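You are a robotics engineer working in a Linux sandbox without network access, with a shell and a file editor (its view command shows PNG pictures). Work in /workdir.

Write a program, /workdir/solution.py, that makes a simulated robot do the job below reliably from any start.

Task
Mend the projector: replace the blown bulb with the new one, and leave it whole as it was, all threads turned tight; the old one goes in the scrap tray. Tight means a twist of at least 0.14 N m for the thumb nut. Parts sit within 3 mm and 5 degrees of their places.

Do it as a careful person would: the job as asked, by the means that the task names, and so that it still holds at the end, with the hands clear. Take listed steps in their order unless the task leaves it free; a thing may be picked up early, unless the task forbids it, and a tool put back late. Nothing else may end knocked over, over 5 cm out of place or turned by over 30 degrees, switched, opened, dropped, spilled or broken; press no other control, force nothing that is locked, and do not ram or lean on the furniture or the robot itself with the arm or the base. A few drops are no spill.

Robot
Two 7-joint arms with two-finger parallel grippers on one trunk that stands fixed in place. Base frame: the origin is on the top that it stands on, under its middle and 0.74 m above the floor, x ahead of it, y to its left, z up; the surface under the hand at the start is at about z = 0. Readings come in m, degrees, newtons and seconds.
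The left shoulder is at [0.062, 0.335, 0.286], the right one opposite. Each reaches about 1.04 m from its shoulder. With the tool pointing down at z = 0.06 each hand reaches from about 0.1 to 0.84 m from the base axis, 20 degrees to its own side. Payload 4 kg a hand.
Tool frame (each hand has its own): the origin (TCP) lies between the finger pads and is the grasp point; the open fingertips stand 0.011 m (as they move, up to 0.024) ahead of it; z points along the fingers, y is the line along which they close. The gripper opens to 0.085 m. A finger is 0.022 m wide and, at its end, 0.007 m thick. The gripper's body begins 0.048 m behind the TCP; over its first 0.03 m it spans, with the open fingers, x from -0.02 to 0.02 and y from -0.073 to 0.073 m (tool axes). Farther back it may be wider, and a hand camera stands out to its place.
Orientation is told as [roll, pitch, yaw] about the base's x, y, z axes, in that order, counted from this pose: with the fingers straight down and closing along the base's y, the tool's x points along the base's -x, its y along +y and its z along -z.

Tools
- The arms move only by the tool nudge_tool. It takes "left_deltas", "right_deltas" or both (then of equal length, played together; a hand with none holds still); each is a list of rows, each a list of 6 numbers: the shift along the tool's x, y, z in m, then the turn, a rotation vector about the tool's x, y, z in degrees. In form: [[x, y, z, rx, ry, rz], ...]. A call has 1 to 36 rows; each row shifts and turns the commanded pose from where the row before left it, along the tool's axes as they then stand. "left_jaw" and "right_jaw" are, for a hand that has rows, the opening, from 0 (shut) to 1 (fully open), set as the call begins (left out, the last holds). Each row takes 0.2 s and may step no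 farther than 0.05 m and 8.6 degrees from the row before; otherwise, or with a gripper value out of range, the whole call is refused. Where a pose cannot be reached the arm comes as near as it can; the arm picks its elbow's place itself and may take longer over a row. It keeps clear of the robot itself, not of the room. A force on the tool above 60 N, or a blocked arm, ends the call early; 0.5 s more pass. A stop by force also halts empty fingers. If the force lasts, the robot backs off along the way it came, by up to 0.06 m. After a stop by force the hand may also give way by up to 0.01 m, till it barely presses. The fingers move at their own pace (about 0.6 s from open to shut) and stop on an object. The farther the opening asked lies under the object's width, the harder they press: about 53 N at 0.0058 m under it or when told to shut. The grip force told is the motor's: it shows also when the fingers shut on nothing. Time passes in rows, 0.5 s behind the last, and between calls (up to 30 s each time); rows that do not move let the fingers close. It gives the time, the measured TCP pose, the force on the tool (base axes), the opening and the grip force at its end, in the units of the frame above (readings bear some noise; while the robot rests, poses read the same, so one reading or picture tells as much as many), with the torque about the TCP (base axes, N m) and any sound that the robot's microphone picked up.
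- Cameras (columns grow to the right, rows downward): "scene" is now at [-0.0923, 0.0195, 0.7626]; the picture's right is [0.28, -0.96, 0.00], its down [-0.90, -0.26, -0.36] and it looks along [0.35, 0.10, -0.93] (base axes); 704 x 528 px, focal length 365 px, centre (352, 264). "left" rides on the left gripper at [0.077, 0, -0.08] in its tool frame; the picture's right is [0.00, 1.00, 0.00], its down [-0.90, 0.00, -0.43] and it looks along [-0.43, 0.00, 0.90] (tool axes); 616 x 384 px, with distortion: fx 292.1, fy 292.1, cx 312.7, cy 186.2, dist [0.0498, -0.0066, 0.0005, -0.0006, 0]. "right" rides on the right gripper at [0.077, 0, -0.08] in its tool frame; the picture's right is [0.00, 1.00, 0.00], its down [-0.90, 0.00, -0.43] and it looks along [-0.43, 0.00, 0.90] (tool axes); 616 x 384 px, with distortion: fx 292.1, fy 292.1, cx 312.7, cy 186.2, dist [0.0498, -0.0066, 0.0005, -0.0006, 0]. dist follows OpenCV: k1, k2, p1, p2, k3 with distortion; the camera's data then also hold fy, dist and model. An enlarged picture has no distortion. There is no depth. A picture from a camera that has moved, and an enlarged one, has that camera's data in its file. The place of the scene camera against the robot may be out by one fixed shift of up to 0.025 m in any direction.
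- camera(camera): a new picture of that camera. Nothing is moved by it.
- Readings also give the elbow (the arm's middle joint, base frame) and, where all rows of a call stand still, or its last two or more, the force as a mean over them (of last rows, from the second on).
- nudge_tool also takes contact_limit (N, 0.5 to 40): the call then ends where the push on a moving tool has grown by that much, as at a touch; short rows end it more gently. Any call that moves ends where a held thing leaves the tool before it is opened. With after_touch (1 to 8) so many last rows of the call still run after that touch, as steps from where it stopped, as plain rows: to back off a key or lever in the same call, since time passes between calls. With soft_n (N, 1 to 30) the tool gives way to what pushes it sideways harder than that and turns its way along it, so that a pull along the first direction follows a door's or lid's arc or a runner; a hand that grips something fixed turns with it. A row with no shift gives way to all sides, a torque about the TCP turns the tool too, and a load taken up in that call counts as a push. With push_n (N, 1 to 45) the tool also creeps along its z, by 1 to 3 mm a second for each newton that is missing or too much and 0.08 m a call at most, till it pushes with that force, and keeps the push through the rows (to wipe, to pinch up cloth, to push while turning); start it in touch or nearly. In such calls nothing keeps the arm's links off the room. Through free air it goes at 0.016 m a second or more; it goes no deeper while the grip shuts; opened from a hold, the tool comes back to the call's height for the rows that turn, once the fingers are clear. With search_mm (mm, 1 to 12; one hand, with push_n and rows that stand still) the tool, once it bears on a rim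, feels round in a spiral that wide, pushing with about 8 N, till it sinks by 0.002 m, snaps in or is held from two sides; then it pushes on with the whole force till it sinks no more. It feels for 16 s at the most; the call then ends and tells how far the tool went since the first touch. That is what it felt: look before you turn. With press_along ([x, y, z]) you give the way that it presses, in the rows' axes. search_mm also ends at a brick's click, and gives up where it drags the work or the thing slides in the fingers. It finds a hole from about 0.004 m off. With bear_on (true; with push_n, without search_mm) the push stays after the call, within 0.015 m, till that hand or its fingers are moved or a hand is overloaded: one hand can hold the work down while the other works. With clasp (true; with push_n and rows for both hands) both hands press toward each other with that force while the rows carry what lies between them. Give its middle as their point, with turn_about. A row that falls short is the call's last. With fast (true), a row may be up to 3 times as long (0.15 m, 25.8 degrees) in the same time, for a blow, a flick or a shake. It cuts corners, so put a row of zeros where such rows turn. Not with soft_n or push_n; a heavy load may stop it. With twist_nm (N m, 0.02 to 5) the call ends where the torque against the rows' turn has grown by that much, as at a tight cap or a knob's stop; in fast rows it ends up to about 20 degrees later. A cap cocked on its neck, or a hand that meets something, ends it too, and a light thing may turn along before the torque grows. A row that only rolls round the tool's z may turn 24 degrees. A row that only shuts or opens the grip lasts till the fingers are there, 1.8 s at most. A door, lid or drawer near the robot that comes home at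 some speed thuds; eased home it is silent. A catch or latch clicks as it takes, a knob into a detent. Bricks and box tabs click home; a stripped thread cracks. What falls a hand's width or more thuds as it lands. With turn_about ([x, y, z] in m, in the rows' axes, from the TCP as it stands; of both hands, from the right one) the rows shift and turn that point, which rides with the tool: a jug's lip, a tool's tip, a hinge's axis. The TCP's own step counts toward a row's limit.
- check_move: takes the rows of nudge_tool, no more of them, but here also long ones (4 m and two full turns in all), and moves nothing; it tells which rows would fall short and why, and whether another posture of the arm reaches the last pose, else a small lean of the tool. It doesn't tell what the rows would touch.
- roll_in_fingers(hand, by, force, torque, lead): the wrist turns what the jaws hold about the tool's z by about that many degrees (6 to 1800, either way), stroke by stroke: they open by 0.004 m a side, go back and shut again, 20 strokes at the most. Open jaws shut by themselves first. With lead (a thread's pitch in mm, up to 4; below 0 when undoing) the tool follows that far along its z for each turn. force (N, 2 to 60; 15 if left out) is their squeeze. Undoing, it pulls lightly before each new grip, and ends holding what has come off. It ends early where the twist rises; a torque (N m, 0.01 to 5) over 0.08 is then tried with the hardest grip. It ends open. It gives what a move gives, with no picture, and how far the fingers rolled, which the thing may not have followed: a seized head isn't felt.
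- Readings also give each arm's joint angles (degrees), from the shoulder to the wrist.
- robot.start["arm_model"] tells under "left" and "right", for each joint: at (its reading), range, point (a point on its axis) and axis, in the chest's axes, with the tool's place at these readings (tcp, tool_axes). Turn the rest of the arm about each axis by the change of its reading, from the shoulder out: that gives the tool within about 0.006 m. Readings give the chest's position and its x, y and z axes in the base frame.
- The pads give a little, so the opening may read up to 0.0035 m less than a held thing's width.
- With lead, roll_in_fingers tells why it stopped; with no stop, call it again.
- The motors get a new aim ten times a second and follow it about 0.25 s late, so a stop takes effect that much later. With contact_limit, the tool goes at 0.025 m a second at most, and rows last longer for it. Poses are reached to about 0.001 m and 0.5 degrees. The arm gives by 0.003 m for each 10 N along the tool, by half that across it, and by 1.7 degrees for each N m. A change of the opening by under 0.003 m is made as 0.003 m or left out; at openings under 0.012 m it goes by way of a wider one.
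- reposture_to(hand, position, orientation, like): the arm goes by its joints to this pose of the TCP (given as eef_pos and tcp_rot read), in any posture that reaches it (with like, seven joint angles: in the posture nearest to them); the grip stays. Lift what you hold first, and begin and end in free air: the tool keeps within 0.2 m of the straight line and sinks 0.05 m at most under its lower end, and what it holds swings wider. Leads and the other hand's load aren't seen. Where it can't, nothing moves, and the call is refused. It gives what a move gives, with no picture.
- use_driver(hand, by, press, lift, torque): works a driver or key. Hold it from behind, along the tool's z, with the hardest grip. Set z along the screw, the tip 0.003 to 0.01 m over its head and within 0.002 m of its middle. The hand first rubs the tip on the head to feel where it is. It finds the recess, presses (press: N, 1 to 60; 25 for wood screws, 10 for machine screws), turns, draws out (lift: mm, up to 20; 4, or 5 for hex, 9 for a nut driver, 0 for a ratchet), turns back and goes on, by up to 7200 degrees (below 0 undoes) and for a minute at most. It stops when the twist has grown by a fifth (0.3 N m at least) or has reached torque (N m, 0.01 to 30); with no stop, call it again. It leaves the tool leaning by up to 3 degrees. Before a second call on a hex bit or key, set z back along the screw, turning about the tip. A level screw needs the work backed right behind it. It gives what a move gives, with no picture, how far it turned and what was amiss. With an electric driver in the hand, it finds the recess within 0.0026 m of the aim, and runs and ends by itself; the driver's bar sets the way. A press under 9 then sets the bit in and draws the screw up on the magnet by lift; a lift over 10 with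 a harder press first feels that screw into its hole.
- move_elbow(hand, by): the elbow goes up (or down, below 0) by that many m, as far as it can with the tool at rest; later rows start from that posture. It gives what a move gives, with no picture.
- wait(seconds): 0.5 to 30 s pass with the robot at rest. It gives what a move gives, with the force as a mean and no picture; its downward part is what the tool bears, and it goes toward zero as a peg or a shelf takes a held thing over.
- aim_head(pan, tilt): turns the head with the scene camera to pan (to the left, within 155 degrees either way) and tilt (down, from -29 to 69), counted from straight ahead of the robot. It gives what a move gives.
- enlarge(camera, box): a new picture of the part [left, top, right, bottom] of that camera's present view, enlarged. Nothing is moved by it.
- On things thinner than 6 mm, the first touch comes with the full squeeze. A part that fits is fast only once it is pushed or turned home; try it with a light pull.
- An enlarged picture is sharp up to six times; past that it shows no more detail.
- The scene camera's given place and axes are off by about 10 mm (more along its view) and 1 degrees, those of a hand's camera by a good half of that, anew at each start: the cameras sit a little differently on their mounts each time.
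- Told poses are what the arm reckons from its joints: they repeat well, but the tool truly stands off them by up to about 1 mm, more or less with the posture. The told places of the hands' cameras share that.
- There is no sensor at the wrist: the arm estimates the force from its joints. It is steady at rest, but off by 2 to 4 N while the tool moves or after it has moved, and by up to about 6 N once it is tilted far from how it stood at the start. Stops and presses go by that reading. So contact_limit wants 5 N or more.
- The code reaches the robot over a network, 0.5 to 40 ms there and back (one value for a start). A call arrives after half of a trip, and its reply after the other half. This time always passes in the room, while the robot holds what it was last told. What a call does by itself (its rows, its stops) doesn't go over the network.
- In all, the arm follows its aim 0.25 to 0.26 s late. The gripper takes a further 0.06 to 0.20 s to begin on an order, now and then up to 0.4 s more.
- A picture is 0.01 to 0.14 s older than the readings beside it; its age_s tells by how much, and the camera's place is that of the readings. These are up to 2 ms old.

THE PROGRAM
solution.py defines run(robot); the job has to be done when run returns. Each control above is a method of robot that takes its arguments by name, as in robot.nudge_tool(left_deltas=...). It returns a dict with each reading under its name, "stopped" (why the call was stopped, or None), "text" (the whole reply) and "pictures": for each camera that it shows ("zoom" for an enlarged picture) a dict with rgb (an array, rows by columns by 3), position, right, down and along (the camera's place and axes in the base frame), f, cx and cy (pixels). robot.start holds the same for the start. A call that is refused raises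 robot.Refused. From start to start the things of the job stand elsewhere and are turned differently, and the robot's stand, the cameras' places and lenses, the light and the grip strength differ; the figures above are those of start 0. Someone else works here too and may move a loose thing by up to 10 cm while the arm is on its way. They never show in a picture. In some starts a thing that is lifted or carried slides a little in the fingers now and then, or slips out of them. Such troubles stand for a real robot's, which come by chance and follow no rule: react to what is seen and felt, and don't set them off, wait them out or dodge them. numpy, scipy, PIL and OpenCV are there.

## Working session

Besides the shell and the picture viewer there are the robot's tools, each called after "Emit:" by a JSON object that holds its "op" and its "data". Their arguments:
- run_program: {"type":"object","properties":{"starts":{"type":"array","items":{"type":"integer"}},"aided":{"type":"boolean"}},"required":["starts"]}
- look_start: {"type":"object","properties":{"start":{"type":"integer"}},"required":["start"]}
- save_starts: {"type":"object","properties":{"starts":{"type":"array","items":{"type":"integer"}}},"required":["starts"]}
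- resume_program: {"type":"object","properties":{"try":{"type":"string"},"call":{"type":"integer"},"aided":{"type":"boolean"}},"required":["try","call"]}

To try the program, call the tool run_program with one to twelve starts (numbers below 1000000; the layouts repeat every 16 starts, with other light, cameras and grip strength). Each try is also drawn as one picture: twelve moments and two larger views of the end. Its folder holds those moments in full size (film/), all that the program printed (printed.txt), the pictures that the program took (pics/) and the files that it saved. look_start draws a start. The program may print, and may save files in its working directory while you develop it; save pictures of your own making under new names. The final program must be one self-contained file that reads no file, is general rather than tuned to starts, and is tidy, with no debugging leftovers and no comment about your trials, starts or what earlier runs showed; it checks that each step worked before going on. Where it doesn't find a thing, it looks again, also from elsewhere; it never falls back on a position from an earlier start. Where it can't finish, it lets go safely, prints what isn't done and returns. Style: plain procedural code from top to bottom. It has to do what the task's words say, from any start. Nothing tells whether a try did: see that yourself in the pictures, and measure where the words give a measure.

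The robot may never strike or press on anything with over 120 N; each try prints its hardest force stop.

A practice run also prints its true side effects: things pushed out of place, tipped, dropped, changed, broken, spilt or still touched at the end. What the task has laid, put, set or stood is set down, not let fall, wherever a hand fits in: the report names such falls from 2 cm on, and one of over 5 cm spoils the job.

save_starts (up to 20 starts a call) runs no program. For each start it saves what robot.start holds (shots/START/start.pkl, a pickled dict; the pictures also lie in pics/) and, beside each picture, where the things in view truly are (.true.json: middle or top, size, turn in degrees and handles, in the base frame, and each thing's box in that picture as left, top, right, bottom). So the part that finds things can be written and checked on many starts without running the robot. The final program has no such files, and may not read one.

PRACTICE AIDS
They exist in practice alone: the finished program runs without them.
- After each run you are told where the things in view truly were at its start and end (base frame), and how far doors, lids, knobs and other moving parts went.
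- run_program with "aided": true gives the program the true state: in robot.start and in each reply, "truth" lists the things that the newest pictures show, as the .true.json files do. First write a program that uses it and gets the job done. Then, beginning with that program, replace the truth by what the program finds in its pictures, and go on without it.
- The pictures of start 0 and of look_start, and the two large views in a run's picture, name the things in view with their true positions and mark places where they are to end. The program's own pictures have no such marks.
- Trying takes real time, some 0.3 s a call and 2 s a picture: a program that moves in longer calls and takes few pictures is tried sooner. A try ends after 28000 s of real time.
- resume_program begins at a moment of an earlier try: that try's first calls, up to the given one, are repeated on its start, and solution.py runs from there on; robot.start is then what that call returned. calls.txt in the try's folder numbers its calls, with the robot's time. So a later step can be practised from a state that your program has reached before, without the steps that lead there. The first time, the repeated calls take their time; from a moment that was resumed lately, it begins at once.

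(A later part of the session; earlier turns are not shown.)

```bash
cd /workdir; cat dev/d_plan.py; cat dev/t9.py; cat dev/off.py
```

```text
# ----------------------------------------------------------------------------- the room
# Whatever is neither bare wood nor a known thing counts as an obstacle: a wall if it is very wide,
# otherwise something as tall as a stand-up leaflet.

CELL, MAP_CORNER, MAP_SIZE = 0.01, np.array([-0.9, -1.1]), (200, 220)
CELLS = np.dstack([np.indices(MAP_SIZE).transpose(1, 2, 0) * CELL + MAP_CORNER, np.zeros(MAP_SIZE)])
FLOOR, WALL_HEIGHT, CLUTTER_HEIGHT = -0.74, 2.0, 0.28

room = {"obstacles": []}


def cover(blocks, pitch):
    """Balls that cover some blocks."""
    points = np.concatenate([box(*[np.linspace(low, high, int(np.ceil((high - low) / pitch)) + 1)
                                   for low, high in block]) for block in blocks])
    return np.c_[points, np.full(len(points), 0.6 * pitch)]


def in_sight(view, grid):
    """Which points of a grid a picture shows, with neither the robot nor a known thing in front."""
    balls = np.concatenate([MAST_BALLS, cover(MAST_BLOCKS, 0.03), robot_balls("left"), robot_balls("right")]
                           + [placed(pose, cover(SHAPES[name]["blocks"], 0.025)) for name, pose in where.items()])
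    eye, points = camera_pose(view)[:3, 3], grid.reshape(-1, 3)
    rays = (points - eye) / np.linalg.norm(points - eye, axis=1, keepdims=True)
    shown = inside(view, project(view, points))
    for ball in balls:
        beyond = ((ball[:3] - eye) ** 2).sum() - ball[3] ** 2
        if beyond > 0:
            shown &= rays @ (ball[:3] - eye) < np.sqrt(beyond)
    return shown.reshape(grid.shape[:2])


def on_grid(view, image, grid):
    return sample(image.astype(np.float32), project(view, grid.reshape(-1, 3)).reshape(*grid.shape[:2], 2))


def wooden(view, grid):
    return on_grid(view, view["masks"]["wood"], grid) > 0.5


def grain_mismatch(view, earlier, height):
    """How ill the grain in two pictures of one camera agrees, if all that they show is at this height."""
    eye = camera_pose(view)[:3, 3]
    grid = eye + (cv2.resize(CELLS, None, fx=3, fy=3) - eye) * (1 - height / eye[2])
    first, second = (on_grid(one, one["light"] - cv2.GaussianBlur(one["light"], (0, 0), 4), grid)
                     for one in (view, earlier))
    mismatch = np.minimum(np.abs(first - second), 0.05)
    return cv2.blur(cv2.resize(mismatch, MAP_SIZE[::-1], interpolation=cv2.INTER_AREA), (7, 3)) + 1e-6


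def distance_map(cells):
    return cv2.distanceTransform((~cells).astype(np.uint8), cv2.DIST_L2, 5) * CELL


def wide_parts(cells, radius):
    return distance_map(distance_map(~cells) > radius) <= radius


def map_room(views, earlier):
    """Map the room from a picture of each camera. Earlier pictures of the hands' cameras, from a
    little way off, tell the table from the floor, which is wooden too."""
    seen = {camera: in_sight(view, CELLS) for camera, view in views.items()}
    wood = {camera: seen[camera] & wooden(view, CELLS) for camera, view in views.items()}
    bare = np.any(list(wood.values()), axis=0)
    clutter = np.where(seen["scene"], ~wood["scene"], (seen["left"] | seen["right"]) & ~bare)
    room["obstacles"] = [(WALL_HEIGHT, distance_map(wide_parts(~bare, 0.3))),
                         (CLUTTER_HEIGHT, distance_map(wide_parts(clutter, 0.035)))]
    table, floor = np.zeros(MAP_SIZE, bool), np.zeros(MAP_SIZE, bool)
    for hand in SIDE:
        ratio = grain_mismatch(views[hand], earlier[hand], 0) / grain_mismatch(views[hand], earlier[hand], FLOOR)
        table |= wide_parts(wood[hand] & (ratio < 0.9), 0.02)
        floor |= wide_parts(wood[hand] & (ratio > 1), 0.03)
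    room["edge"] = distance_map(floor) - 0.05
    room["free"] = np.minimum(distance_map(~bare), room["edge"]) * table


def on_map(layer, points):
    i, j = np.clip(((points[:, :2] - MAP_CORNER) / CELL).round(), 0, np.array(MAP_SIZE) - 1).astype(int).T
    return layer[i, j]


# ----------------------------------------------------------------------------- keeping clear

HOVER, SLACK = 0.06, 0.013


def rest_pose(hand):
    """High up and out of the other arm's way, with the camera looking down on the table."""
    return tool_pose([0.42, 0.33 * SIDE[hand], 0.6], 0, -20)


def gripper_balls(width):
    return np.r_[HAND_BALLS + [0, 0, 0, 0.002], finger_balls(width)]


def surroundings(hand, without=None):
    """The boxes and balls that a hand has to keep clear of while the other one is at rest."""
    frames, halves = [], []
    standing = [(pose, SHAPES[name]["blocks"]) for name, pose in where.items() if name != without]
    for pose, blocks in standing + [(np.eye(4), MAST_BLOCKS)]:
        frames += [np.linalg.inv(pose @ shift(*block.mean(axis=1)))[:3] for block in blocks]
        halves += [np.ptp(block, axis=1) / 2 for block in blocks]
    idle = other(hand)
    balls = np.r_[MAST_BALLS, column_balls(idle), arm_balls(idle, posture(idle, rest_pose(idle))),
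                  placed(rest_pose(idle), gripper_balls(FULL_OPENING))]
    return {"hand": hand, "frames": np.concatenate(frames), "halves": np.concatenate(halves),
            "balls": balls, "column": column_balls(hand)}


def gaps(around, joints, gear):
    """The room left about each ball of an arm and of the gear that rides with its tool."""
    hand = around["hand"]
    tool, arm = placed(links(hand, joints)[2], gear), arm_balls(hand, joints)
    balls = np.r_[tool, arm[2:]]
    middles = balls[:, :3]
    local = middles @ around["frames"][:, :3].T + around["frames"][:, 3]
    beyond = np.maximum(np.abs(local) - around["halves"], 0).reshape(len(balls), -1, 3)
    left = [middles[:, 2], np.sqrt((beyond ** 2).sum(axis=2).min(axis=1)),
            (cdist(middles, around["balls"][:, :3]) - around["balls"][:, 3]).min(axis=1)]
    left += [np.hypot(on_map(layer, middles), np.maximum(middles[:, 2] - height, 0))
             for height, layer in room["obstacles"]]
    own = np.r_[around["column"], arm[:6]]
    to_itself = (cdist(tool[:, :3], own[:, :3]) - own[:, 3]).min(axis=1)
    left.append(np.r_[to_itself, np.ones(len(arm) - 2)])
    return np.min(left, axis=0) - balls[:, 3]


def effort(around, pose, gear, lift=HOVER):
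    """How cramped it is to come straight down to a pose; infinite if that can't be done."""
    hand, total, before = around["hand"], 0.0, None
    for height in (0, lift / 2, lift):
        joints = posture(hand, raised(pose, height), np.zeros(7) if before is None else before)
        if joints is None or (before is not None and np.abs(joints - before).max() > 30):
            return np.inf
        left = gaps(around, joints, gear)
        if left.min() < 0:
            return np.inf
        total += 0.03 * np.exp(-left / 0.012).sum() + np.exp((np.abs(joints) - JOINT_LIMITS) / 8).sum() / 3
        total += 0.3 * np.exp(-left[:len(HAND_BALLS)] / 0.008).sum()
        total += sum(np.abs(joints - failed).max() < 10 for failed in rig["failed postures"][hand])
        before = joints
    return total


def route(hand, goal, gear, without):
    """A short way with room to spare to a pose, as the postures to pass through: up, across, down."""
    around, start = surroundings(hand, without), aim(hand)
    now, end = reading(hand, "joint angles"), posture(hand, goal)
    if end is None:
        raise RuntimeError("the %s hand can't reach its goal" % hand)
    least = min(0, gaps(around, now, gear).min(), gaps(around, end, gear).min()) - 0.002
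    lowest, best, cheapest = min(start[2, 3], goal[2, 3]), None, np.inf
    for rear, height in itertools.product((0, 12, 25), np.arange(lowest, 0.56, 0.045)):
        high = [posture(hand, raised(pose, max(0, height - pose[2, 3])), like)
                for pose, like in ((start, now), (goal, end))]
        if high[0] is None or high[1] is None:
            continue
        stops, cost = [now] + [joints - [0, rear, 0, 0, 0, 0, 0] for joints in high] + [end], 0.0
        for first, second in zip(stops, stops[1:]):
            count = int(np.abs((second - first) / [2, 2, 2, 2, 4, 4, 8]).max())
            for joints in np.linspace(first, second, count + 2)[1:]:
                if cost < cheapest:
                    left = gaps(around, joints, gear).min()
                    cost += 0.05 + np.exp(-left / 0.01) if left > least else np.inf
        if cost < cheapest:
            best, cheapest = stops, cost
    return best


# ----------------------------------------------------------------------------- grips and places


def facing(pose, tool):
    """The pose of a round thing, turned about its own axis so that its y lies along the tool's."""
    return pose @ turn("z", bearing((np.linalg.inv(pose) @ tool)[:3, 1]) - 90)


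def top_grip(name, pose, heading, lean=0.0):
    """The tool's pose for taking an upright thing from above."""
    shape = SHAPES[name]
    return tool_pose(apply(pose, [0, 0, shape["pinch"]]), heading, lean) @ shift(z=0.012 - fingertip(shape["width"]))


def grips(name, pose):
    """The ways to take a thing, each as a cost, the width between the fingers and the tool's pose."""
    shape = SHAPES[name]
    radius, _, half = shape["half"]
    if upright(pose):
        headings = range(0, 360, 15) if shape["round"] else bearing(pose[:3, 0]) + np.array([0, 180])
        for heading, lean in itertools.product(headings, (0, 15, -15, 30, -30) if half > 0.01 else (0,)):
            yield abs(lean) / 30, shape["width"], top_grip(name, pose, heading, lean)
        return
    sideways = [(0, *choice) for choice in itertools.product(range(-60, 61, 15), (0, 10, -10))]
    endways = [(90, lean, 0) for lean in range(-40, 41, 5)]
    for way, (across, lean, roll) in itertools.product((1, -1), sideways + endways):
        width = 2 * half if across else shape["width"]
        along = 0 if across else max(shape["waist"] - 0.011 * way * np.sin(np.radians(lean)), 0.0115 - half)
        tool = (shift(*apply(pose, [0, 0, along])) @ turn("z", bearing(way * pose[:3, 2]) + across)
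                @ turn("x", roll) @ turn("y", lean) @ FINGERS_DOWN)
        corner = 0.011 * abs(tool[2, 0]) + ((width + SLACK) / 2 + 0.007) * abs(tool[2, 1])
        past = (radius - 0.003 - corner) / -tool[2, 2]
        if past > -0.0005:
            yield abs(lean) / 100 + abs(roll) / 10 + across / 60, width, tool @ shift(z=past - fingertip(width))


def hold_in(tool, name, width):
    """A thing's pose in the frame of the tool that takes it."""
    round_grip = SHAPES[name]["round"] and width == SHAPES[name]["width"]
    return np.linalg.inv(tool) @ (facing(where[name], tool) if round_grip else where[name])


def lift_for(name):
    return 0.09 if name == "hood" else HOVER


def best_goal(around, name, width, hold, goals, bound=np.inf):
    """The cheapest of the goals (cost, pose of the thing) for a thing held in this way."""
    gear, to_tool, best = gripper_balls(width + SLACK), np.linalg.inv(hold), (bound, None)
    for extra, goal in goals:
        if extra >= best[0]:
            break
        tool = goal @ to_tool
        if tool[2, 2] < -0.2:
            best = min(best, (extra + effort(around, tool, gear, lift_for(name)), goal), key=lambda x: x[0])
    return best


def plan(name, goals):
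    """The hand, width and tool pose with which a thing is best taken to one of the goals."""
    around, options = {hand: surroundings(hand, name) for hand in SIDE}, {}
    for hand, (cost, width, tool) in itertools.product(SIDE, grips(name, where[name])):
        cost += effort(around[hand], tool, gripper_balls(width + SLACK), lift_for(name))
        cost += 0.2 * (hand != rig["hand"])
        kind = (hand, *hold_in(tool, name, width).round(3).ravel())
        if cost < options.get(kind, (np.inf,))[0]:
            options[kind] = (cost, hand, width, tool)
    bound, best = np.inf, None
    for cost, hand, width, tool in sorted(options.values(), key=lambda option: option[0]):
        rest, goal = best_goal(around[hand], name, width, hold_in(tool, name, width), goals, bound - cost)
        if goal is not None:
            bound, best = cost + rest, (hand, width, tool)
    if best is None:
        raise RuntimeError("no hand has room to move the " + name)
    return best


def laid_on(name, spots, tilt):
    """Goals for a thing on spots (cost, x, y, height), at an angle from upright."""
    goals = []
    for yaw in range(0, 360, 20):
        attitude = turn("z", yaw) @ turn("y", tilt)
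        low = apply(attitude, hull_points(name))[:, 2].min()
        goals += [(cost, shift(x, y, level - low) @ attitude) for cost, x, y, level in spots]
    return goals


def table_spots(name):
    """Bare spots with room for a thing; those near the projector and far from all else cost least."""
    radius = np.linalg.norm(SHAPES[name]["half"][:2] if name == "hood" else SHAPES[name]["half"])
    points = CELLS[::3, ::3][room["free"][::3, ::3] > radius + 0.005]
    loose = [placed(pose, cover(SHAPES[thing]["blocks"], 0.02))[:, :2] for thing, pose in where.items()
             if thing not in mounted | {name}] + [[spot[:2]] for spot in rig["bad spots"]]
    apart = cdist(points[:, :2], np.concatenate(loose)).min(axis=1) - radius
    costs = (3 * np.exp(-apart / 0.035) + np.exp((radius - on_map(room["edge"], points)) / 0.04)
             + 3 * np.linalg.norm(points[:, :2] - where["projector"][:2, 3], axis=1))
    return sorted((cost, *point) for cost, point in zip(costs[apart > 0.025], points[apart > 0.025]))[:90]


def serving_hands(name):
    """The hands that reach a part's place on the projector."""
    place = home(name)
    return [hand for hand in SIDE if posture(hand, top_grip(name, place, outward(hand, place[:3, 3]))) is not None]


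def to_table(name):
    """Goals from which a part can be taken to the projector: upright, or lying where it can be stood up."""
    gear, spots, usable = gripper_balls(SHAPES[name]["width"] + SLACK), table_spots(name), []
    around, hands = {hand: surroundings(hand, name) for hand in SIDE}, serving_hands(name)
    for cost, x, y, level in spots:
        standing = shift(x, y, SHAPES[name]["half"][2])
        again = min((effort(around[hand], top_grip(name, standing, heading), gear)
                     for hand in hands for heading in range(0, 360, 60)), default=np.inf)
        if again < np.inf:
            usable.append((cost + again / 2, x, y, level))
    goals = laid_on(name, usable, 0)
    if not upright(where[name]):
        for cost, lying in laid_on(name, spots[::4], 90):
            leaning = [tool_pose(lying[:3, 3] + [0, 0, 0.015], bearing(lying[:3, 2]) + back, lean)
                       for back, lean in ((0, 30), (180, -45))]
            again = min(effort(around[hand], tool, gear) for hand in SIDE for tool in leaning)
            if again < np.inf:
                goals.append((5 + cost + again, lying))
    return sorted(goals, key=lambda goal: goal[0])


def to_tray(name):
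    """Goals in the middle of the tray, the flattest first."""
    return [goal for cost, tilt in ((0, 90), (0.5, 75), (1.5, 60), (4, 45), (8, 0)) for side in (1, -1)
            for goal in laid_on(name, [(cost, *where["tray"][:2, 3], TRAY_FLOOR)], side * tilt)]


def to_projector(name):
    return [(0, home(name) @ turn("z", yaw)) for yaw in range(0, 360, 15 if SHAPES[name]["round"] else 360)]
for f in ('a_motion','b_things','c_sight','d_plan','off'): exec(open(f'/workdir/dev/{f}.py').read())
R14={startno(r)%16:r for r in glob.glob('/workdir/runs/014_start*')}
SAME={8:9,11:1,14:1,15:3}
def fake_now(poses):
    now={}
    for h,p in poses.items():
        now[h+'_eef_pos']=p[:3,3]; now[h+'_tcp_rot']=Rotation.from_matrix(p[:3,:3]@np.diag([-1.,1,-1])).as_euler('xyz',degrees=True)
        now[h+'_gripper_width']=.085; now[h+'_joint angles']=posture(h,p)
    rig['now']=now; rig['aim']=dict(poses)
def mapimg():
    im=np.zeros(MAP_SIZE+(3,),np.uint8); im[room['free']>0]=(90,140,190); im[room['obstacles'][1][1]==0]=(255,255,255); im[room['obstacles'][0][1]==0]=(128,128,128); im[room['edge']<0]=(0,60,0)
    return im
def desc(t): 
    return '(%.2f,%.2f) h%4.0f l%3.0f r%3.0f'%(t[0,3],t[1,3],bearing(np.cross(t[:3,1],[0,0,-1])),np.degrees(np.arcsin(-t[2,0])),np.degrees(np.arcsin(t[2,1])))
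def setup(s):
    reset(); s0=SAME.get(s,s); where.update(true_world(s0)); rig.update({'failed postures':{h:[] for h in SIDE},'bad spots':[],'hand':None})
    for n in mounted: where[n]=home(n)
    fake_now({h:rest_pose(h) for h in SIDE}); V=[loadview(p) for p in pics(R14[s0])[:5]]
    map_room(dict(zip(('scene','left','right'),V[2:])),{'left':V[0],'right':V[1]}); where.update(true_world(s))
def sim(name,goalf,verbose=True):
    t=time.time(); goals=goalf(name); t1=time.time()
    try: hand,width,tool=plan(name,goals)
    except RuntimeError as e: print('   ',name,'FAIL',len(goals),where[name][:2,3]); return False
    hold=hold_in(tool,name,width)
    ar=surroundings(hand,name); c,goal=best_goal(ar,name,width,hold,goals); gear=gripper_balls(width+SLACK)
    t2=goal@np.linalg.inv(hold); L=lift_for(name); t3=time.time()
    if hand!=rig['hand']: fake_now({h:rest_pose(h) for h in SIDE})
    r1=route(hand,raised(tool,HOVER),gear,None)
    fake_now({hand:raised(tool,L),other(hand):rest_pose(other(hand))})
    r2=route(hand,raised(t2,L),np.r_[gripper_balls(width),placed(hold,cover(SHAPES[name]['blocks'],.02))],name)
    fake_now({hand:raised(t2,L),other(hand):rest_pose(other(hand))})
    hz=lambda r:'NOROUTE' if r is None else '%.2f'%links(hand,r[2])[2][2,3]
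    if verbose or r1 is None or r2 is None: print('    %-9s %-5s w%2.0f %s e%.2f -> %s e%.2f c%.1f tilt %3.0f n%d %s %s %.1f+%.1f+%.1fs'%(name,hand,width*1e3,desc(tool),effort(ar,tool,gear),desc(t2),effort(ar,t2,gear),c,np.degrees(np.arccos(goal[2,2])),len(goals)//18,hz(r1),hz(r2),t1-t,t3-t1,time.time()-t3))
    where[name]=goal; mounted.discard(name); rig['hand']=hand
    if goalf is to_projector: mounted.add(name)
    return True
if __name__=='__main__':
  ims=[]
  for s in range(16):
    if len(sys.argv)>1 and str(s) not in sys.argv[1:]: continue
    setup(s); print(s); im=cv2.resize(mapimg(),None,fx=3,fy=3,interpolation=0)
    for k in range(3):
        if not upright(where['new bulb']): sim('new bulb',to_table)
    for n in('front nut','rear nut','hood'): sim(n,to_table,False)
    sim('old bulb',to_tray)
    for n,p in where.items():
        px=(apply(p,np.concatenate([box(*b) for b in SHAPES[n]['blocks']]))[:,1::-1]-MAP_CORNER[::-1])/CELL*3+1
        cv2.polylines(im,[cv2.convexHull(px.astype(np.int32))],True,(0,0,255),1)
    for n in('new bulb','hood','front nut','rear nut'): sim(n,to_projector,False)
    im=np.ascontiguousarray(im[190:500,100:560][::-1,::-1]); cv2.putText(im,str(s),(5,20),0,.7,(0,255,0),2); ims.append(im)
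  cv2.imwrite('/workdir/pics/t9.png',tile(ims,4))
import json,glob,os,re,pickle,sys,time
def loadpic(path):
    path=path.replace('.png','').replace('.json','')
    j=json.load(open(path+'.json')); j['rgb']=cv2.imread(path+'.png')[...,::-1].copy(); return j
def loadview(path,cam=None):
    p=loadpic(path); cam=cam or re.search(r'_(left|right|scene|zoom)',os.path.basename(path)).group(1)
    v=make_view(cam,p); v['bgr']=p['rgb'][...,::-1].copy(); v['path']=path; return v
def reset():
    rig['camera error']={c:np.zeros(6) for c in('left','right','scene')}; rig['false leads']={}; rig['cast']={}; where.clear(); mounted.clear(); mounted.update(('hood','front nut','rear nut','old bulb'))
reset()
TRUE={}
for s in range(16):
    T={}
    for f in glob.glob(f'/workdir/shots/{s}/pics/*.true.json'):
        for t in json.load(open(f))['things']: T[t['name']]=t
    TRUE[s]=T
TRAYS={0:(.249,.281,-81),1:(.161,-.178,95),2:(.064,-.166,99),3:(.276,.303,-79),4:(.211,.302,-66),5:(.214,-.192,82),6:(.307,.287,-82),7:(.272,-.321,96),8:(.23,-.156,116),9:(.272,-.173,87),10:(.125,-.179,117),11:(.085,-.185,96),12:(.202,.254,-93),13:(.198,-.143,103),14:(.228,-.203,64),15:(.26,.287,-101)}
RUNS=sorted(glob.glob('/workdir/runs/01[23]_start*'),key=lambda r:int(r.split('start')[-1])%16)
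def startno(r): return int(r.split('start')[-1])
def pics(r): return sorted(p for p in glob.glob(r+'/pics/*.png') if '/000_' not in p)
def true_projector(s):
    t=TRUE[s%16]['lamp hood']; return shift(t['centre'][0],t['centre'][1],0)@turn('z',t['yaw']+180)
def true_world(s):
    b=TRUE[s%16]['new bulb']; t=TRAYS[s%16]; P=true_projector(s)
    return {'projector':P,'new bulb':shift(*b['centre'][:2],.0125)@turn('z',b['yaw']+180)@turn('y',90),'tray':shift(t[0],t[1],.014)@turn('z',t[2]),'holder':P@shift(-.21,.01,.009)}
def rectify(v,T,z,ur,vr,res):
    u,w=np.meshgrid(np.arange(*ur,res),np.arange(vr[1],vr[0],-res))
    px=project(v,apply(T,np.c_[u.ravel(),w.ravel(),np.full(u.size,z)])).reshape(*u.shape,2)
    return sample(v['bgr'],px)
def tile(ims,cols):
    H=max(i.shape[0] for i in ims);W=max(i.shape[1] for i in ims); rows=(len(ims)+cols-1)//cols
    M=np.zeros((rows*H,cols*W,3),np.uint8)
    for k,i in enumerate(ims):
        r,c=divmod(k,cols); M[r*H:r*H+i.shape[0],c*W:c*W+i.shape[1]]=i
    return M
def overlay(v,name,pose,im=None,k=1):
    if im is None: im=cv2.resize(v['bgr'],None,fx=k,fy=k)
    for pts,_ in pieces(name,'parts')+pieces(name,'details'):
        for u in project(v,outline(v,apply(pose,pts))[0]): cv2.circle(im,tuple(int(round((a+.5)*k-.5)) for a in u),0 if k==1 else 1,(255,0,255),-1)
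    return im
def yawof(P): return bearing(P[:3,0]) if upright(P) else bearing(P[:3,2])
np.set_printoptions(precision=4,suppress=True,linewidth=160)
```

View /workdir/start0/pics/000_scene.png

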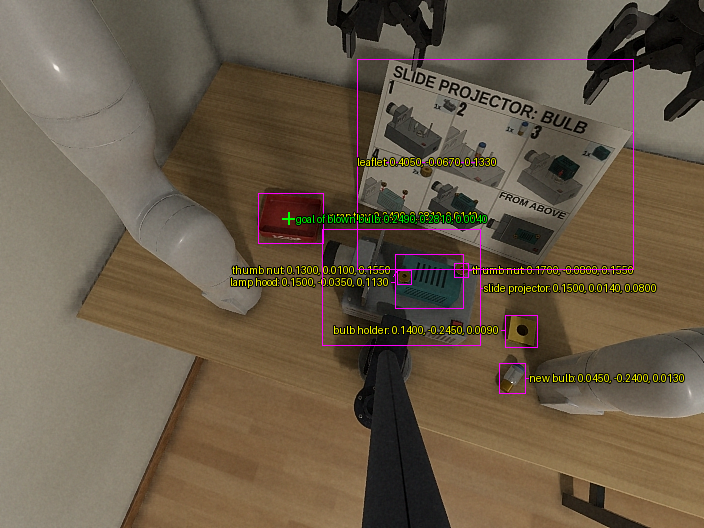

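View /workdir/pics/t9.png

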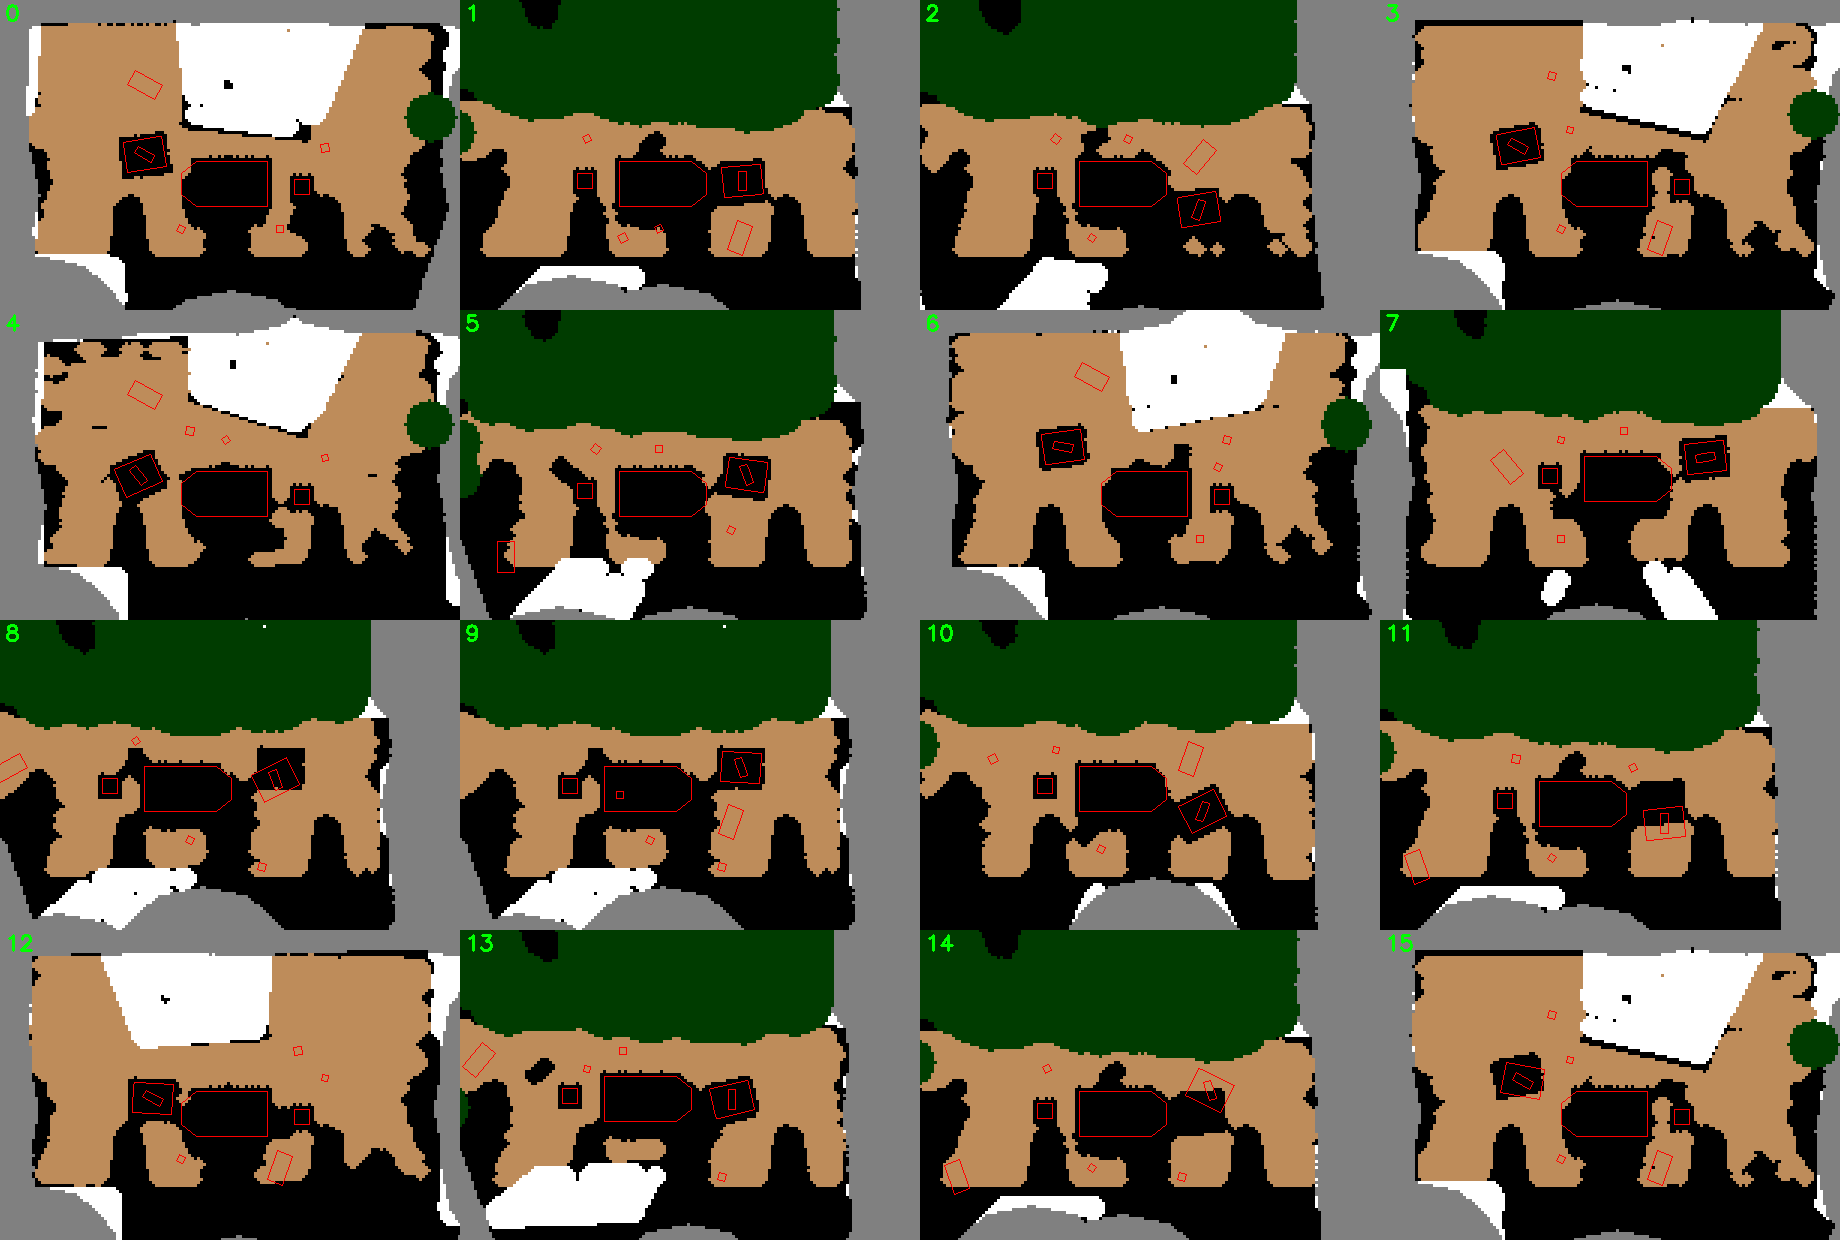

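```bash
cd /workdir; cat dev/t2.py; cat dev/x_collect2.py; cat dev/x_collect.py; cat dev/e7.py; cat dev/lib1.py; ls runs
```

```text
for f in ('a_motion','b0_view','b1_fit','off'): exec(open(f'/workdir/dev/{f}.py').read())
import pickle
D0=dict(hl=.052,hw=.027,sc=.0015,sp=.0096,sw=.0021,sl=.017,sz=.148,nr=.011,nz=.163,hr=.0039,nu=.045,nv=.02,su=-.072,sv=.054,sa=.0085,sb=.005,swz=.086)
def model(d):
    P=[(box((-d['hl'],d['hl']),(-d['hw'],d['hw']),(.078,.148)),'teal',.2)]
    for i in range(6):
        u=d['sc']+(i-2.5)*d['sp']; P.append((box((u-d['sw'],u+d['sw']),(-d['sl'],d['sl']),(d['sz'],)),'teal',-.12))
    for s in(1,-1):
        P.append((turned([(d['nr'],d['nz'])],s*d['nu'],s*d['nv']),'brass',.2))
        P.append((turned([(d['hr'],d['nz'])],s*d['nu'],s*d['nv']),'light',-.2))
    P.append((box((d['su']-d['sa'],d['su']+d['sa']),(d['sv']-d['sb'],d['sv']+d['sb']),(.082,d['swz'])),'red',.25))
    return P
def calib(views,T,P):
    cam=views[0]['camera']; x=np.zeros(9)
    for reach in(.018,.012,.006,.003,.0015,.001):
        pose=T@step([x[6],x[7],0,0,0,x[8]]); rig['camera error'][cam]=x[:6].copy()
        E=[find_edges(v,P if reach<.005 else P[:1],pose,reach) for v in views]
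        def res(x):
            rig['camera error'][cam]=x[:6].copy(); pose=T@step([x[6],x[7],0,0,0,x[8]])
            m=np.concatenate([misses(v,e,pose) for v,e in zip(views,E)]); s=max(.5,reach*300)
            return np.r_[np.sign(m)*np.sqrt(np.log1p((m/s)**2)),x[:6]/[.006,.006,.006,.6,.6,.6],x[8]/.05]
        r=least_squares(res,x,x_scale=[.001]*3+[.3]*3+[.001,.001,.5]); x=r.x; res(x)
    pose=T@step([x[6],x[7],0,0,0,x[8]]); f=np.concatenate([misses(v,e,pose) for v,e in zip(views,E)])
    return x,(np.abs(f)<1).sum()/sum(e[3] for e in E),np.median(np.abs(f))
if __name__=='__main__':
  data=[]
  for r in RUNS:
    ps=pics(r)[3:8]
    if len(ps)==5: data.append((r,[loadview(p) for p in ps],true_projector(startno(r))))
  d=dict(D0)
  for it in range(4):
    P=model(d); out={}; obs=[]
    for r,V,T in data:
        reset(); x,q,med=calib(V,T,P); out[r]=(V[0]['camera'],x)
        if it in(0,3): print(r[-8:],(x*[1e3,1e3,1e3,1,1,1,1e3,1e3,1]).round(2),round(q,2),round(med,2))
        pose=T@step([x[6],x[7],0,0,0,x[8]])
        for v in V:
            for k,part in enumerate(P):
                e=find_edges(v,[part],pose,.0015)
                if len(e[0]):
                    # barycentric weights for parameter derivatives
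                    A=np.c_[part[0],np.ones(len(part[0]))]; Wt=np.c_[e[0],np.ones(len(e[0]))]@np.linalg.pinv(A,rcond=1e-9)
                    obs.append((v,x[:6].copy(),pose,k,Wt,e))
    keys=list(d)
    def res(y):
        Q=model(dict(zip(keys,y))); o=[]
        for v,c,pose,k,Wt,e in obs:
            rig['camera error'][v['camera']]=c; o.append(misses(v,(Wt@Q[k][0],e[1],e[2],0),pose))
        return np.concatenate(o)
    y0=np.array([d[k] for k in keys]); f0=res(y0); J=np.array([(res(y0+1e-4*np.eye(len(keys))[i])-f0)/1e-4 for i in range(len(keys))]).T
    y=least_squares(lambda dy:f0+J@dy,np.zeros(len(keys)),loss='cauchy',f_scale=.5,x_scale=.001).x+y0
    d=dict(zip(keys,y)); print({k:round(float(v)*1e3,2) for k,v in d.items()})
  pickle.dump(out,open('dev/cal.pkl','wb'))
def run(robot):
    rig.update(robot=robot, now=robot.start)
    rig['aim'] = {h: measured(h) for h in SIDE}
    rig['camera error']={c:np.zeros(6) for c in('left','right','scene')}
    for h in SIDE:
        p = shift(-0.05) @ rest_pose(h)
        print(reposture(h, p, posture(h, p)))
    command('aim_head', pan=0, tilt=69)
    for h in SIDE:
        command('camera', camera=h)
        move(h, rest_pose(h))
        print(h, reading(h,'joint angles'), posture(h,rest_pose(h)).round(1))
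    for c in ('scene', 'left', 'right'):
        r = command('camera', camera=c)
    if abs(robot.start['left_eef_pos'][0]-0.3561)<0.001:
        h='left'; set_jaws(h,0.036)
        p=tool_pose([0.12,-0.13,0.32],-90); print(reposture(h,p,posture(h,p)))
        def test(tag,a,d,n=34):
            rows=[row_between(aim(h),raised(a,0.3-a[2,3])).tolist(), row_between(raised(a,0.3-a[2,3]),a).tolist()]+[row_between(a,shift(*d)@a).tolist()]*n
            r=robot.check_move(left_deltas=rows); print('TEST',tag,a[:3,3],d,r['text'])
        for z in (0.028,0.2):
            for hd in (0,90,-90):
                test('column z%s h%s'%(z,hd),tool_pose([0.06,-0.14,z],hd),(0,-0.004,0))
        for hd in (0,-90,180): test('mast h%s'%hd,tool_pose([0.2,0,0.2],hd),(-0.005,0,0))
        for hd in (0,-90,90): test('mastside h%s'%hd,tool_pose([0.0,0.19,0.03],hd),(0,-0.005,0))
def tr(reply, name):
    return [t for t in reply['truth'] if t['name'] == name]
def note(hand, tag):
    return
    print(tag, rig['now']['clock'], hand, reading(hand,'eef_pos'), reading(hand,'tcp_rot'), reading(hand,'joint angles').astype(int), 'err', (row_between(aim(hand), measured(hand))*[1e3,1e3,1e3,1,1,1]).round(1))
def run(robot):
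    import json
    rig.update(robot=robot, now=robot.start)
    rig['aim'] = {h: measured(h) for h in SIDE}
    for h in SIDE:
        p = park_pose(h)
        print(reposture(h, p, posture(h, p))); note(h, 'park')
    command('aim_head', pan=0, tilt=69)
    T = {}
    for c in ('scene', 'left', 'right'):
        r = command('camera', camera=c)
        for t in r['truth']: T[t['name']] = t
    print({k: v.get('centre') for k, v in T.items()})
    hood = np.array(T['lamp hood']['centre'])
    main = 'left' if hood[1] < -0.025 else 'right'
    def hop(h, p):
        top = max(p[2,3], 0.34)
        move(h, raised(aim(h), top - aim(h)[2,3]))
        b = raised(p, top - p[2,3])
        q = posture(h, b)
        if q is None or posture(h,p) is None: print('no ik'); return False
        if not reposture(h, b, q): print('refused'); return False
        note(h,'hop')
        move(h, p); note(h, 'hover'); return True
    for h in (main,):
        c = [hood[0], hood[1], 0.235]
        if hop(h, tool_pose(c, outward(h, c) + 120)):
            command('camera', camera=h)
            for k in range(2):
                spin(h, 120); note(h, 'spin'); command('camera', camera=h)
            move(h, raised(aim(h), 0.08)); command('camera', camera=h)
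            spin(h, -180); command('camera', camera=h)
        for name, z in (('new bulb', 0.16), ('scrap tray', 0.2)):
            if name in T:
                c = np.array(T[name]['centre']); c[2] = z
                if np.linalg.norm(c[:2] - shoulder(other(h))[:2]) < 0.17 or np.linalg.norm(c[:2]) < 0.17 or np.linalg.norm(c[:2]-hood[:2])<0.16: c[2] = 0.22
                if np.linalg.norm(c[:2] - shoulder(other(h))[:2]) < 0.13: continue
                try:
                    if hop(h, tool_pose(c, outward(h, c) + (150 if name == 'new bulb' else 0)*SIDE[h]*-1)):
                        command('camera', camera=h)
                except RuntimeError as e: print(e)
        hop(h, park_pose(h))
def run(robot):
    init(robot); h='left'
    S['r']=call('wait',seconds=0.5)
    B=np.array([0.15,-0.043,0])
    Z=lambda z: B+[0,0,z]
    rep(h,Z(0.22),tool(-90),tag='')
    go(h,Z(0.18),w=0.04,tag='')
    go(h,Z(0.131),step=0.01,tag='')
    grip(h,0.0)
    go(h,Z(0.16),step=0.002)
    go(h,Z(0.136)+[0.0015,0.001,0],step=0.002)
    for z in (0.130,0.127,0.124,0.121,0.118):
        r=go(h,Z(z)+[0.0015,0.001,0],step=0.003,tag='push %.3f'%z)
        if 'click' in r['text']: break
    truth('blown',h)
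    go(h,Z(0.1315),tag='')
    go(h,Z(0.133),tag='lightpull')
    go(h,Z(0.131),tag='')
    grip(h,0.04,tag='')
    go(h,Z(0.32),tag='')
    rep(h,[0.406,0.361,0.32],tool(0),tag='')
    go(h,[0.406,0.361,0.094],tag='')
    grip(h,0.016)
    go(h,[0.406,0.361,0.15],tag='')
    go(h,[0.40,0.27,0.15],tag='')
    go(h,[0.40,0.27,0.035],tag='')
    go(h,[0.40,0.27,0.015],step=0.003,contact_limit=6,tag='')
    grip(h,0.04,tag='')
    go(h,[0.40,0.27,0.15],tag='')
    go(h,[0.451,0.38,0.15],w=0.085,tag='')
    call('enlarge',camera=h,box=[200,90,430,330])
    go(h,[0.451,0.38,0.075],tag='')
    grip(h,0.048)
    go(h,[0.451,0.38,0.33],tag='')
    call('camera',camera=h)
    rep(h,[0.15,-0.035,0.33],tool(-90),tag='')
    H=np.array([0.15,-0.035,0])
    go(h,H+[0,0,0.245],tag='')
    call('camera',camera=h)
    go(h,H+[0,0,0.17],step=0.005,contact_limit=8)
    call('camera',camera=h)
    for dx,dy in ((0.002,0),(0,0.002),(0,0.001),(0,0)):
        go(h,H+[dx,dy,0.17],tag='')
        go(h,H+[dx,dy,0.148],step=0.002,contact_limit=8,tag='hood %.3f %.3f'%(dx,dy))
        truth('hood',h)
    call('camera',camera=h)
    grip(h,0.085)
    go(h,H+[0,0,0.23],tag='')
    call('enlarge',camera=h,box=[200,90,430,330])
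    go(h,H+[0,0,0.33],tag='')
    rep(h,[0.4,0.22,0.33],tool(0),tag='')
    go(h,[0.4,0.22,0.0255],w=0.04,tag='')
    grip(h,0.016)
    go(h,[0.4,0.22,0.33],tag='')
    N=np.array([0.17,-0.08,0]); a=az(h,N)
    rep(h,N+[0,0,0.33],tool(a),tag='')
    go(h,N+[0,0,0.195],tool(a+110))
    call('enlarge',camera=h,box=[230,190,400,300])
    go(h,N+[0,0,0.172],step=0.002,contact_limit=6)
    truth('nut',h)
CMD={}
def cmd(h):
    if h not in CMD: CMD[h]=pose(h)
    return CMD[h]
def short(h,tag):
    r=S['r']
    extra=[l for l in r['text'].split('\n') if not l.startswith(('left_','right_','clock','chest','head','left joints','right joints','stopped'))]
    print(tag,r['clock'],r[h+'_eef_pos'],r[h+'_tcp_rot'],'F',r[h+'_wrist_force'],'M',r[h+'_moment'][2],'w',r[h+'_gripper_width'],r[h+'_grasp_force'],'q',[int(v) for v in r[h+'_joint angles']],(r['stopped'] or '')[:90],' ; '.join(extra)[:160])
def play(h,rows,w=None,tag='',**kw):
    p,R=cmd(h)
    rows=np.array(rows,float); c=np.round(np.cumsum(rows,0),4); c[:,3:]=np.round(c[:,3:],1); rows=np.diff(c,axis=0,prepend=0).round(4).tolist()
    for i in range(0,len(rows),36):
        a={h+'_deltas':[[float(v) for v in x] for x in rows[i:i+36]]}
        if w is not None: a[h+'_jaw']=float(np.clip(w/0.085,0,1))
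        r=call('nudge_tool',**a,**kw)
        if r['stopped'] or 'out of reach' in r['text']:
            CMD.pop(h); break
        for x in rows[i:i+36]:
            p=p+R@np.array(x[:3]); R=R@Rot.from_rotvec(x[3:],degrees=True).as_matrix()
        CMD[h]=(p,R)
    if tag: short(h,tag)
    return r
def go(h,p=None,R=None,w=None,step=0.03,turn=8.0,tag='go',**kw):
    p0,R0=cmd(h)
    return play(h,rows_to(p0,R0,p0 if p is None else np.array(p,float),R0 if R is None else R,step,turn),w,tag,**kw)
def grip(h,w,tag='grip'):
    return play(h,[[0]*6],w,tag)
def rep(h,p,R,tag='rep'):
    q=ik(h,p,R)
    r=call('reposture_to',hand=h,position=[float(v) for v in p],orientation=[float(v) for v in rpy(R)],like=[float(v) for v in q])
    CMD[h]=(np.array(p,float),R)
    if tag: short(h,tag)
def spin(h,deg,dz=0,w=None,per=12,tag='',**kw):
    n=int(np.ceil(abs(deg)/per))
    rows=([[0]*6] if w is not None else [])+[[0,0,dz/n,0,0,deg/n]]*n
    return play(h,rows,w,tag,**kw)
def az(h,p):
    return np.degrees(np.arctan2(p[1]-(0.33 if h=='left' else -0.33),p[0]-0.06))
002_start0
003_start0
004_start0
005_start0
006_start0
007_start0
008_start0
009_start0
010_start0
011_start0
012_start1
012_start12
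012_start3
012_start8
013_start16
013_start18
013_start20
013_start21
013_start22
013_start23
013_start25
013_start26
013_start27
013_start29
013_start30
013_start31
014_start0
014_start33
014_start34
014_start35
014_start36
014_start37
014_start38
014_start39
014_start41
014_start42
014_start44
014_start45
```

```bash
cd /workdir; ls runs/002_start0/pics | head -40; ls pics | head -80; time python dev/t9.py 0 1 9
```

```text
000_left.json
000_left.png
000_right.json
000_right.png
000_scene.json
000_scene.png
001_zoom.json
001_zoom.png
002_zoom.json
002_zoom.png
003_zoom.json
003_zoom.png
004_zoom.json
004_zoom.png
005_zoom.json
005_zoom.png
006_zoom.json
006_zoom.png
007_zoom.json
007_zoom.png
008_zoom.json
008_zoom.png
009_left.json
009_left.png
010_zoom.json
010_zoom.png
011_zoom.json
011_zoom.png
012_zoom.json
012_zoom.png
a.png
all_scene.png
m0.png
m1.png
m2.png
m3.png
t12.png
t14.png
t8.png
t9.png
0
    new bulb  left  w25 (0.05,-0.24) h 155 l 15 r-10 e0.98 -> (0.24,-0.41) h  80 l 15 r -0 e0.24 c7.3 tilt  90 n14 NOROUTE NOROUTE 0.7+0.1+0.5s
    new bulb  right w25 (0.24,-0.42) h-100 l 30 r  0 e0.66 -> (0.27,-0.34) h 100 l-60 r  0 e0.22 c1.6 tilt   0 n14 0.09 NOROUTE 0.8+0.1+0.7s
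    front nut right w22 (0.13,0.01) h -15 l -0 r  0 e0.23 -> (-0.00,0.16) h 160 l -0 r  0 e0.30 c1.5 tilt   0 n15 NOROUTE 0.22 0.4+0.3+0.4s
    old bulb  left  w25 (0.15,-0.04) h -90 l -0 r  0 e0.37 -> (0.26,0.30) h-120 l-60 r -0 e0.61 c2.1 tilt  60 n10 0.42 NOROUTE 0.0+0.2+0.7s
    new bulb  left  w25 (0.27,-0.32) h-105 l -0 r  0 e0.24 -> (0.15,-0.04) h -90 l -0 r  0 e0.37 c0.4 tilt   0 n1 NOROUTE 0.27 0.0+0.1+0.2s
1
    new bulb  left  w25 (0.28,0.12) h -54 l 30 r  0 e0.31 -> (0.24,0.52) h 100 l 30 r -0 e0.23 c6.8 tilt  90 n10 0.09 0.18 0.5+0.2+0.7s
    new bulb  right w25 (0.24,0.50) h 100 l-60 r  0 e0.38 -> (-0.02,0.21) h -60 l 30 r -0 e0.40 c2.1 tilt   0 n10 0.08 NOROUTE 0.5+0.2+0.6s
    old bulb  right w25 (0.15,0.14) h  90 l -0 r  0 e0.36 -> (0.18,-0.18) h 180 l-60 r -0 e0.69 c2.2 tilt  60 n10 0.19 0.19 0.0+0.2+0.6s
    new bulb  right w25 (-0.03,0.22) h -60 l 15 r  0 e0.17 -> (0.15,0.14) h -75 l 15 r  0 e0.46 c0.5 tilt   0 n1 NOROUTE 0.25 0.0+0.1+0.3s
9
    new bulb  left  w25 (0.29,0.31) h -13 l 45 r  0 e0.77 -> (0.30,0.58) h -40 l 45 r -0 e0.43 c7.2 tilt  90 n12 0.31 0.09 0.5+0.1+0.3s
    new bulb  left  w25 (0.29,0.59) h 140 l 30 r  0 e0.23 -> (-0.04,-0.12) h 160 l-60 r -0 e0.31 c2.3 tilt   0 n12 0.13 0.22 0.5+0.2+1.0s
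    rear nut FAIL 0 [0.1799 0.2302]
    old bulb  right w25 (0.20,0.19) h 105 l-15 r  0 e0.43 -> (0.29,-0.17) h  20 l 45 r  0 e0.27 c1.8 tilt  60 n10 0.24 0.28 0.0+0.3+0.5s
real	0m26.810s
user	0m27.039s
sys	0m0.424s
```

```bash
cd /workdir; python - <<'E'
import cv2,glob,numpy as np
ims=[cv2.resize(cv2.imread(f'runs/002_start0/pics/00{i}_zoom.png'),(600,450)) for i in range(1,9)]
ims.append(np.zeros_like(ims[0]))
cv2.imwrite('pics/a.png',np.vstack([np.hstack(ims[i:i+3]) for i in (0,3,6)]))
E
```

```text
(no output)
```

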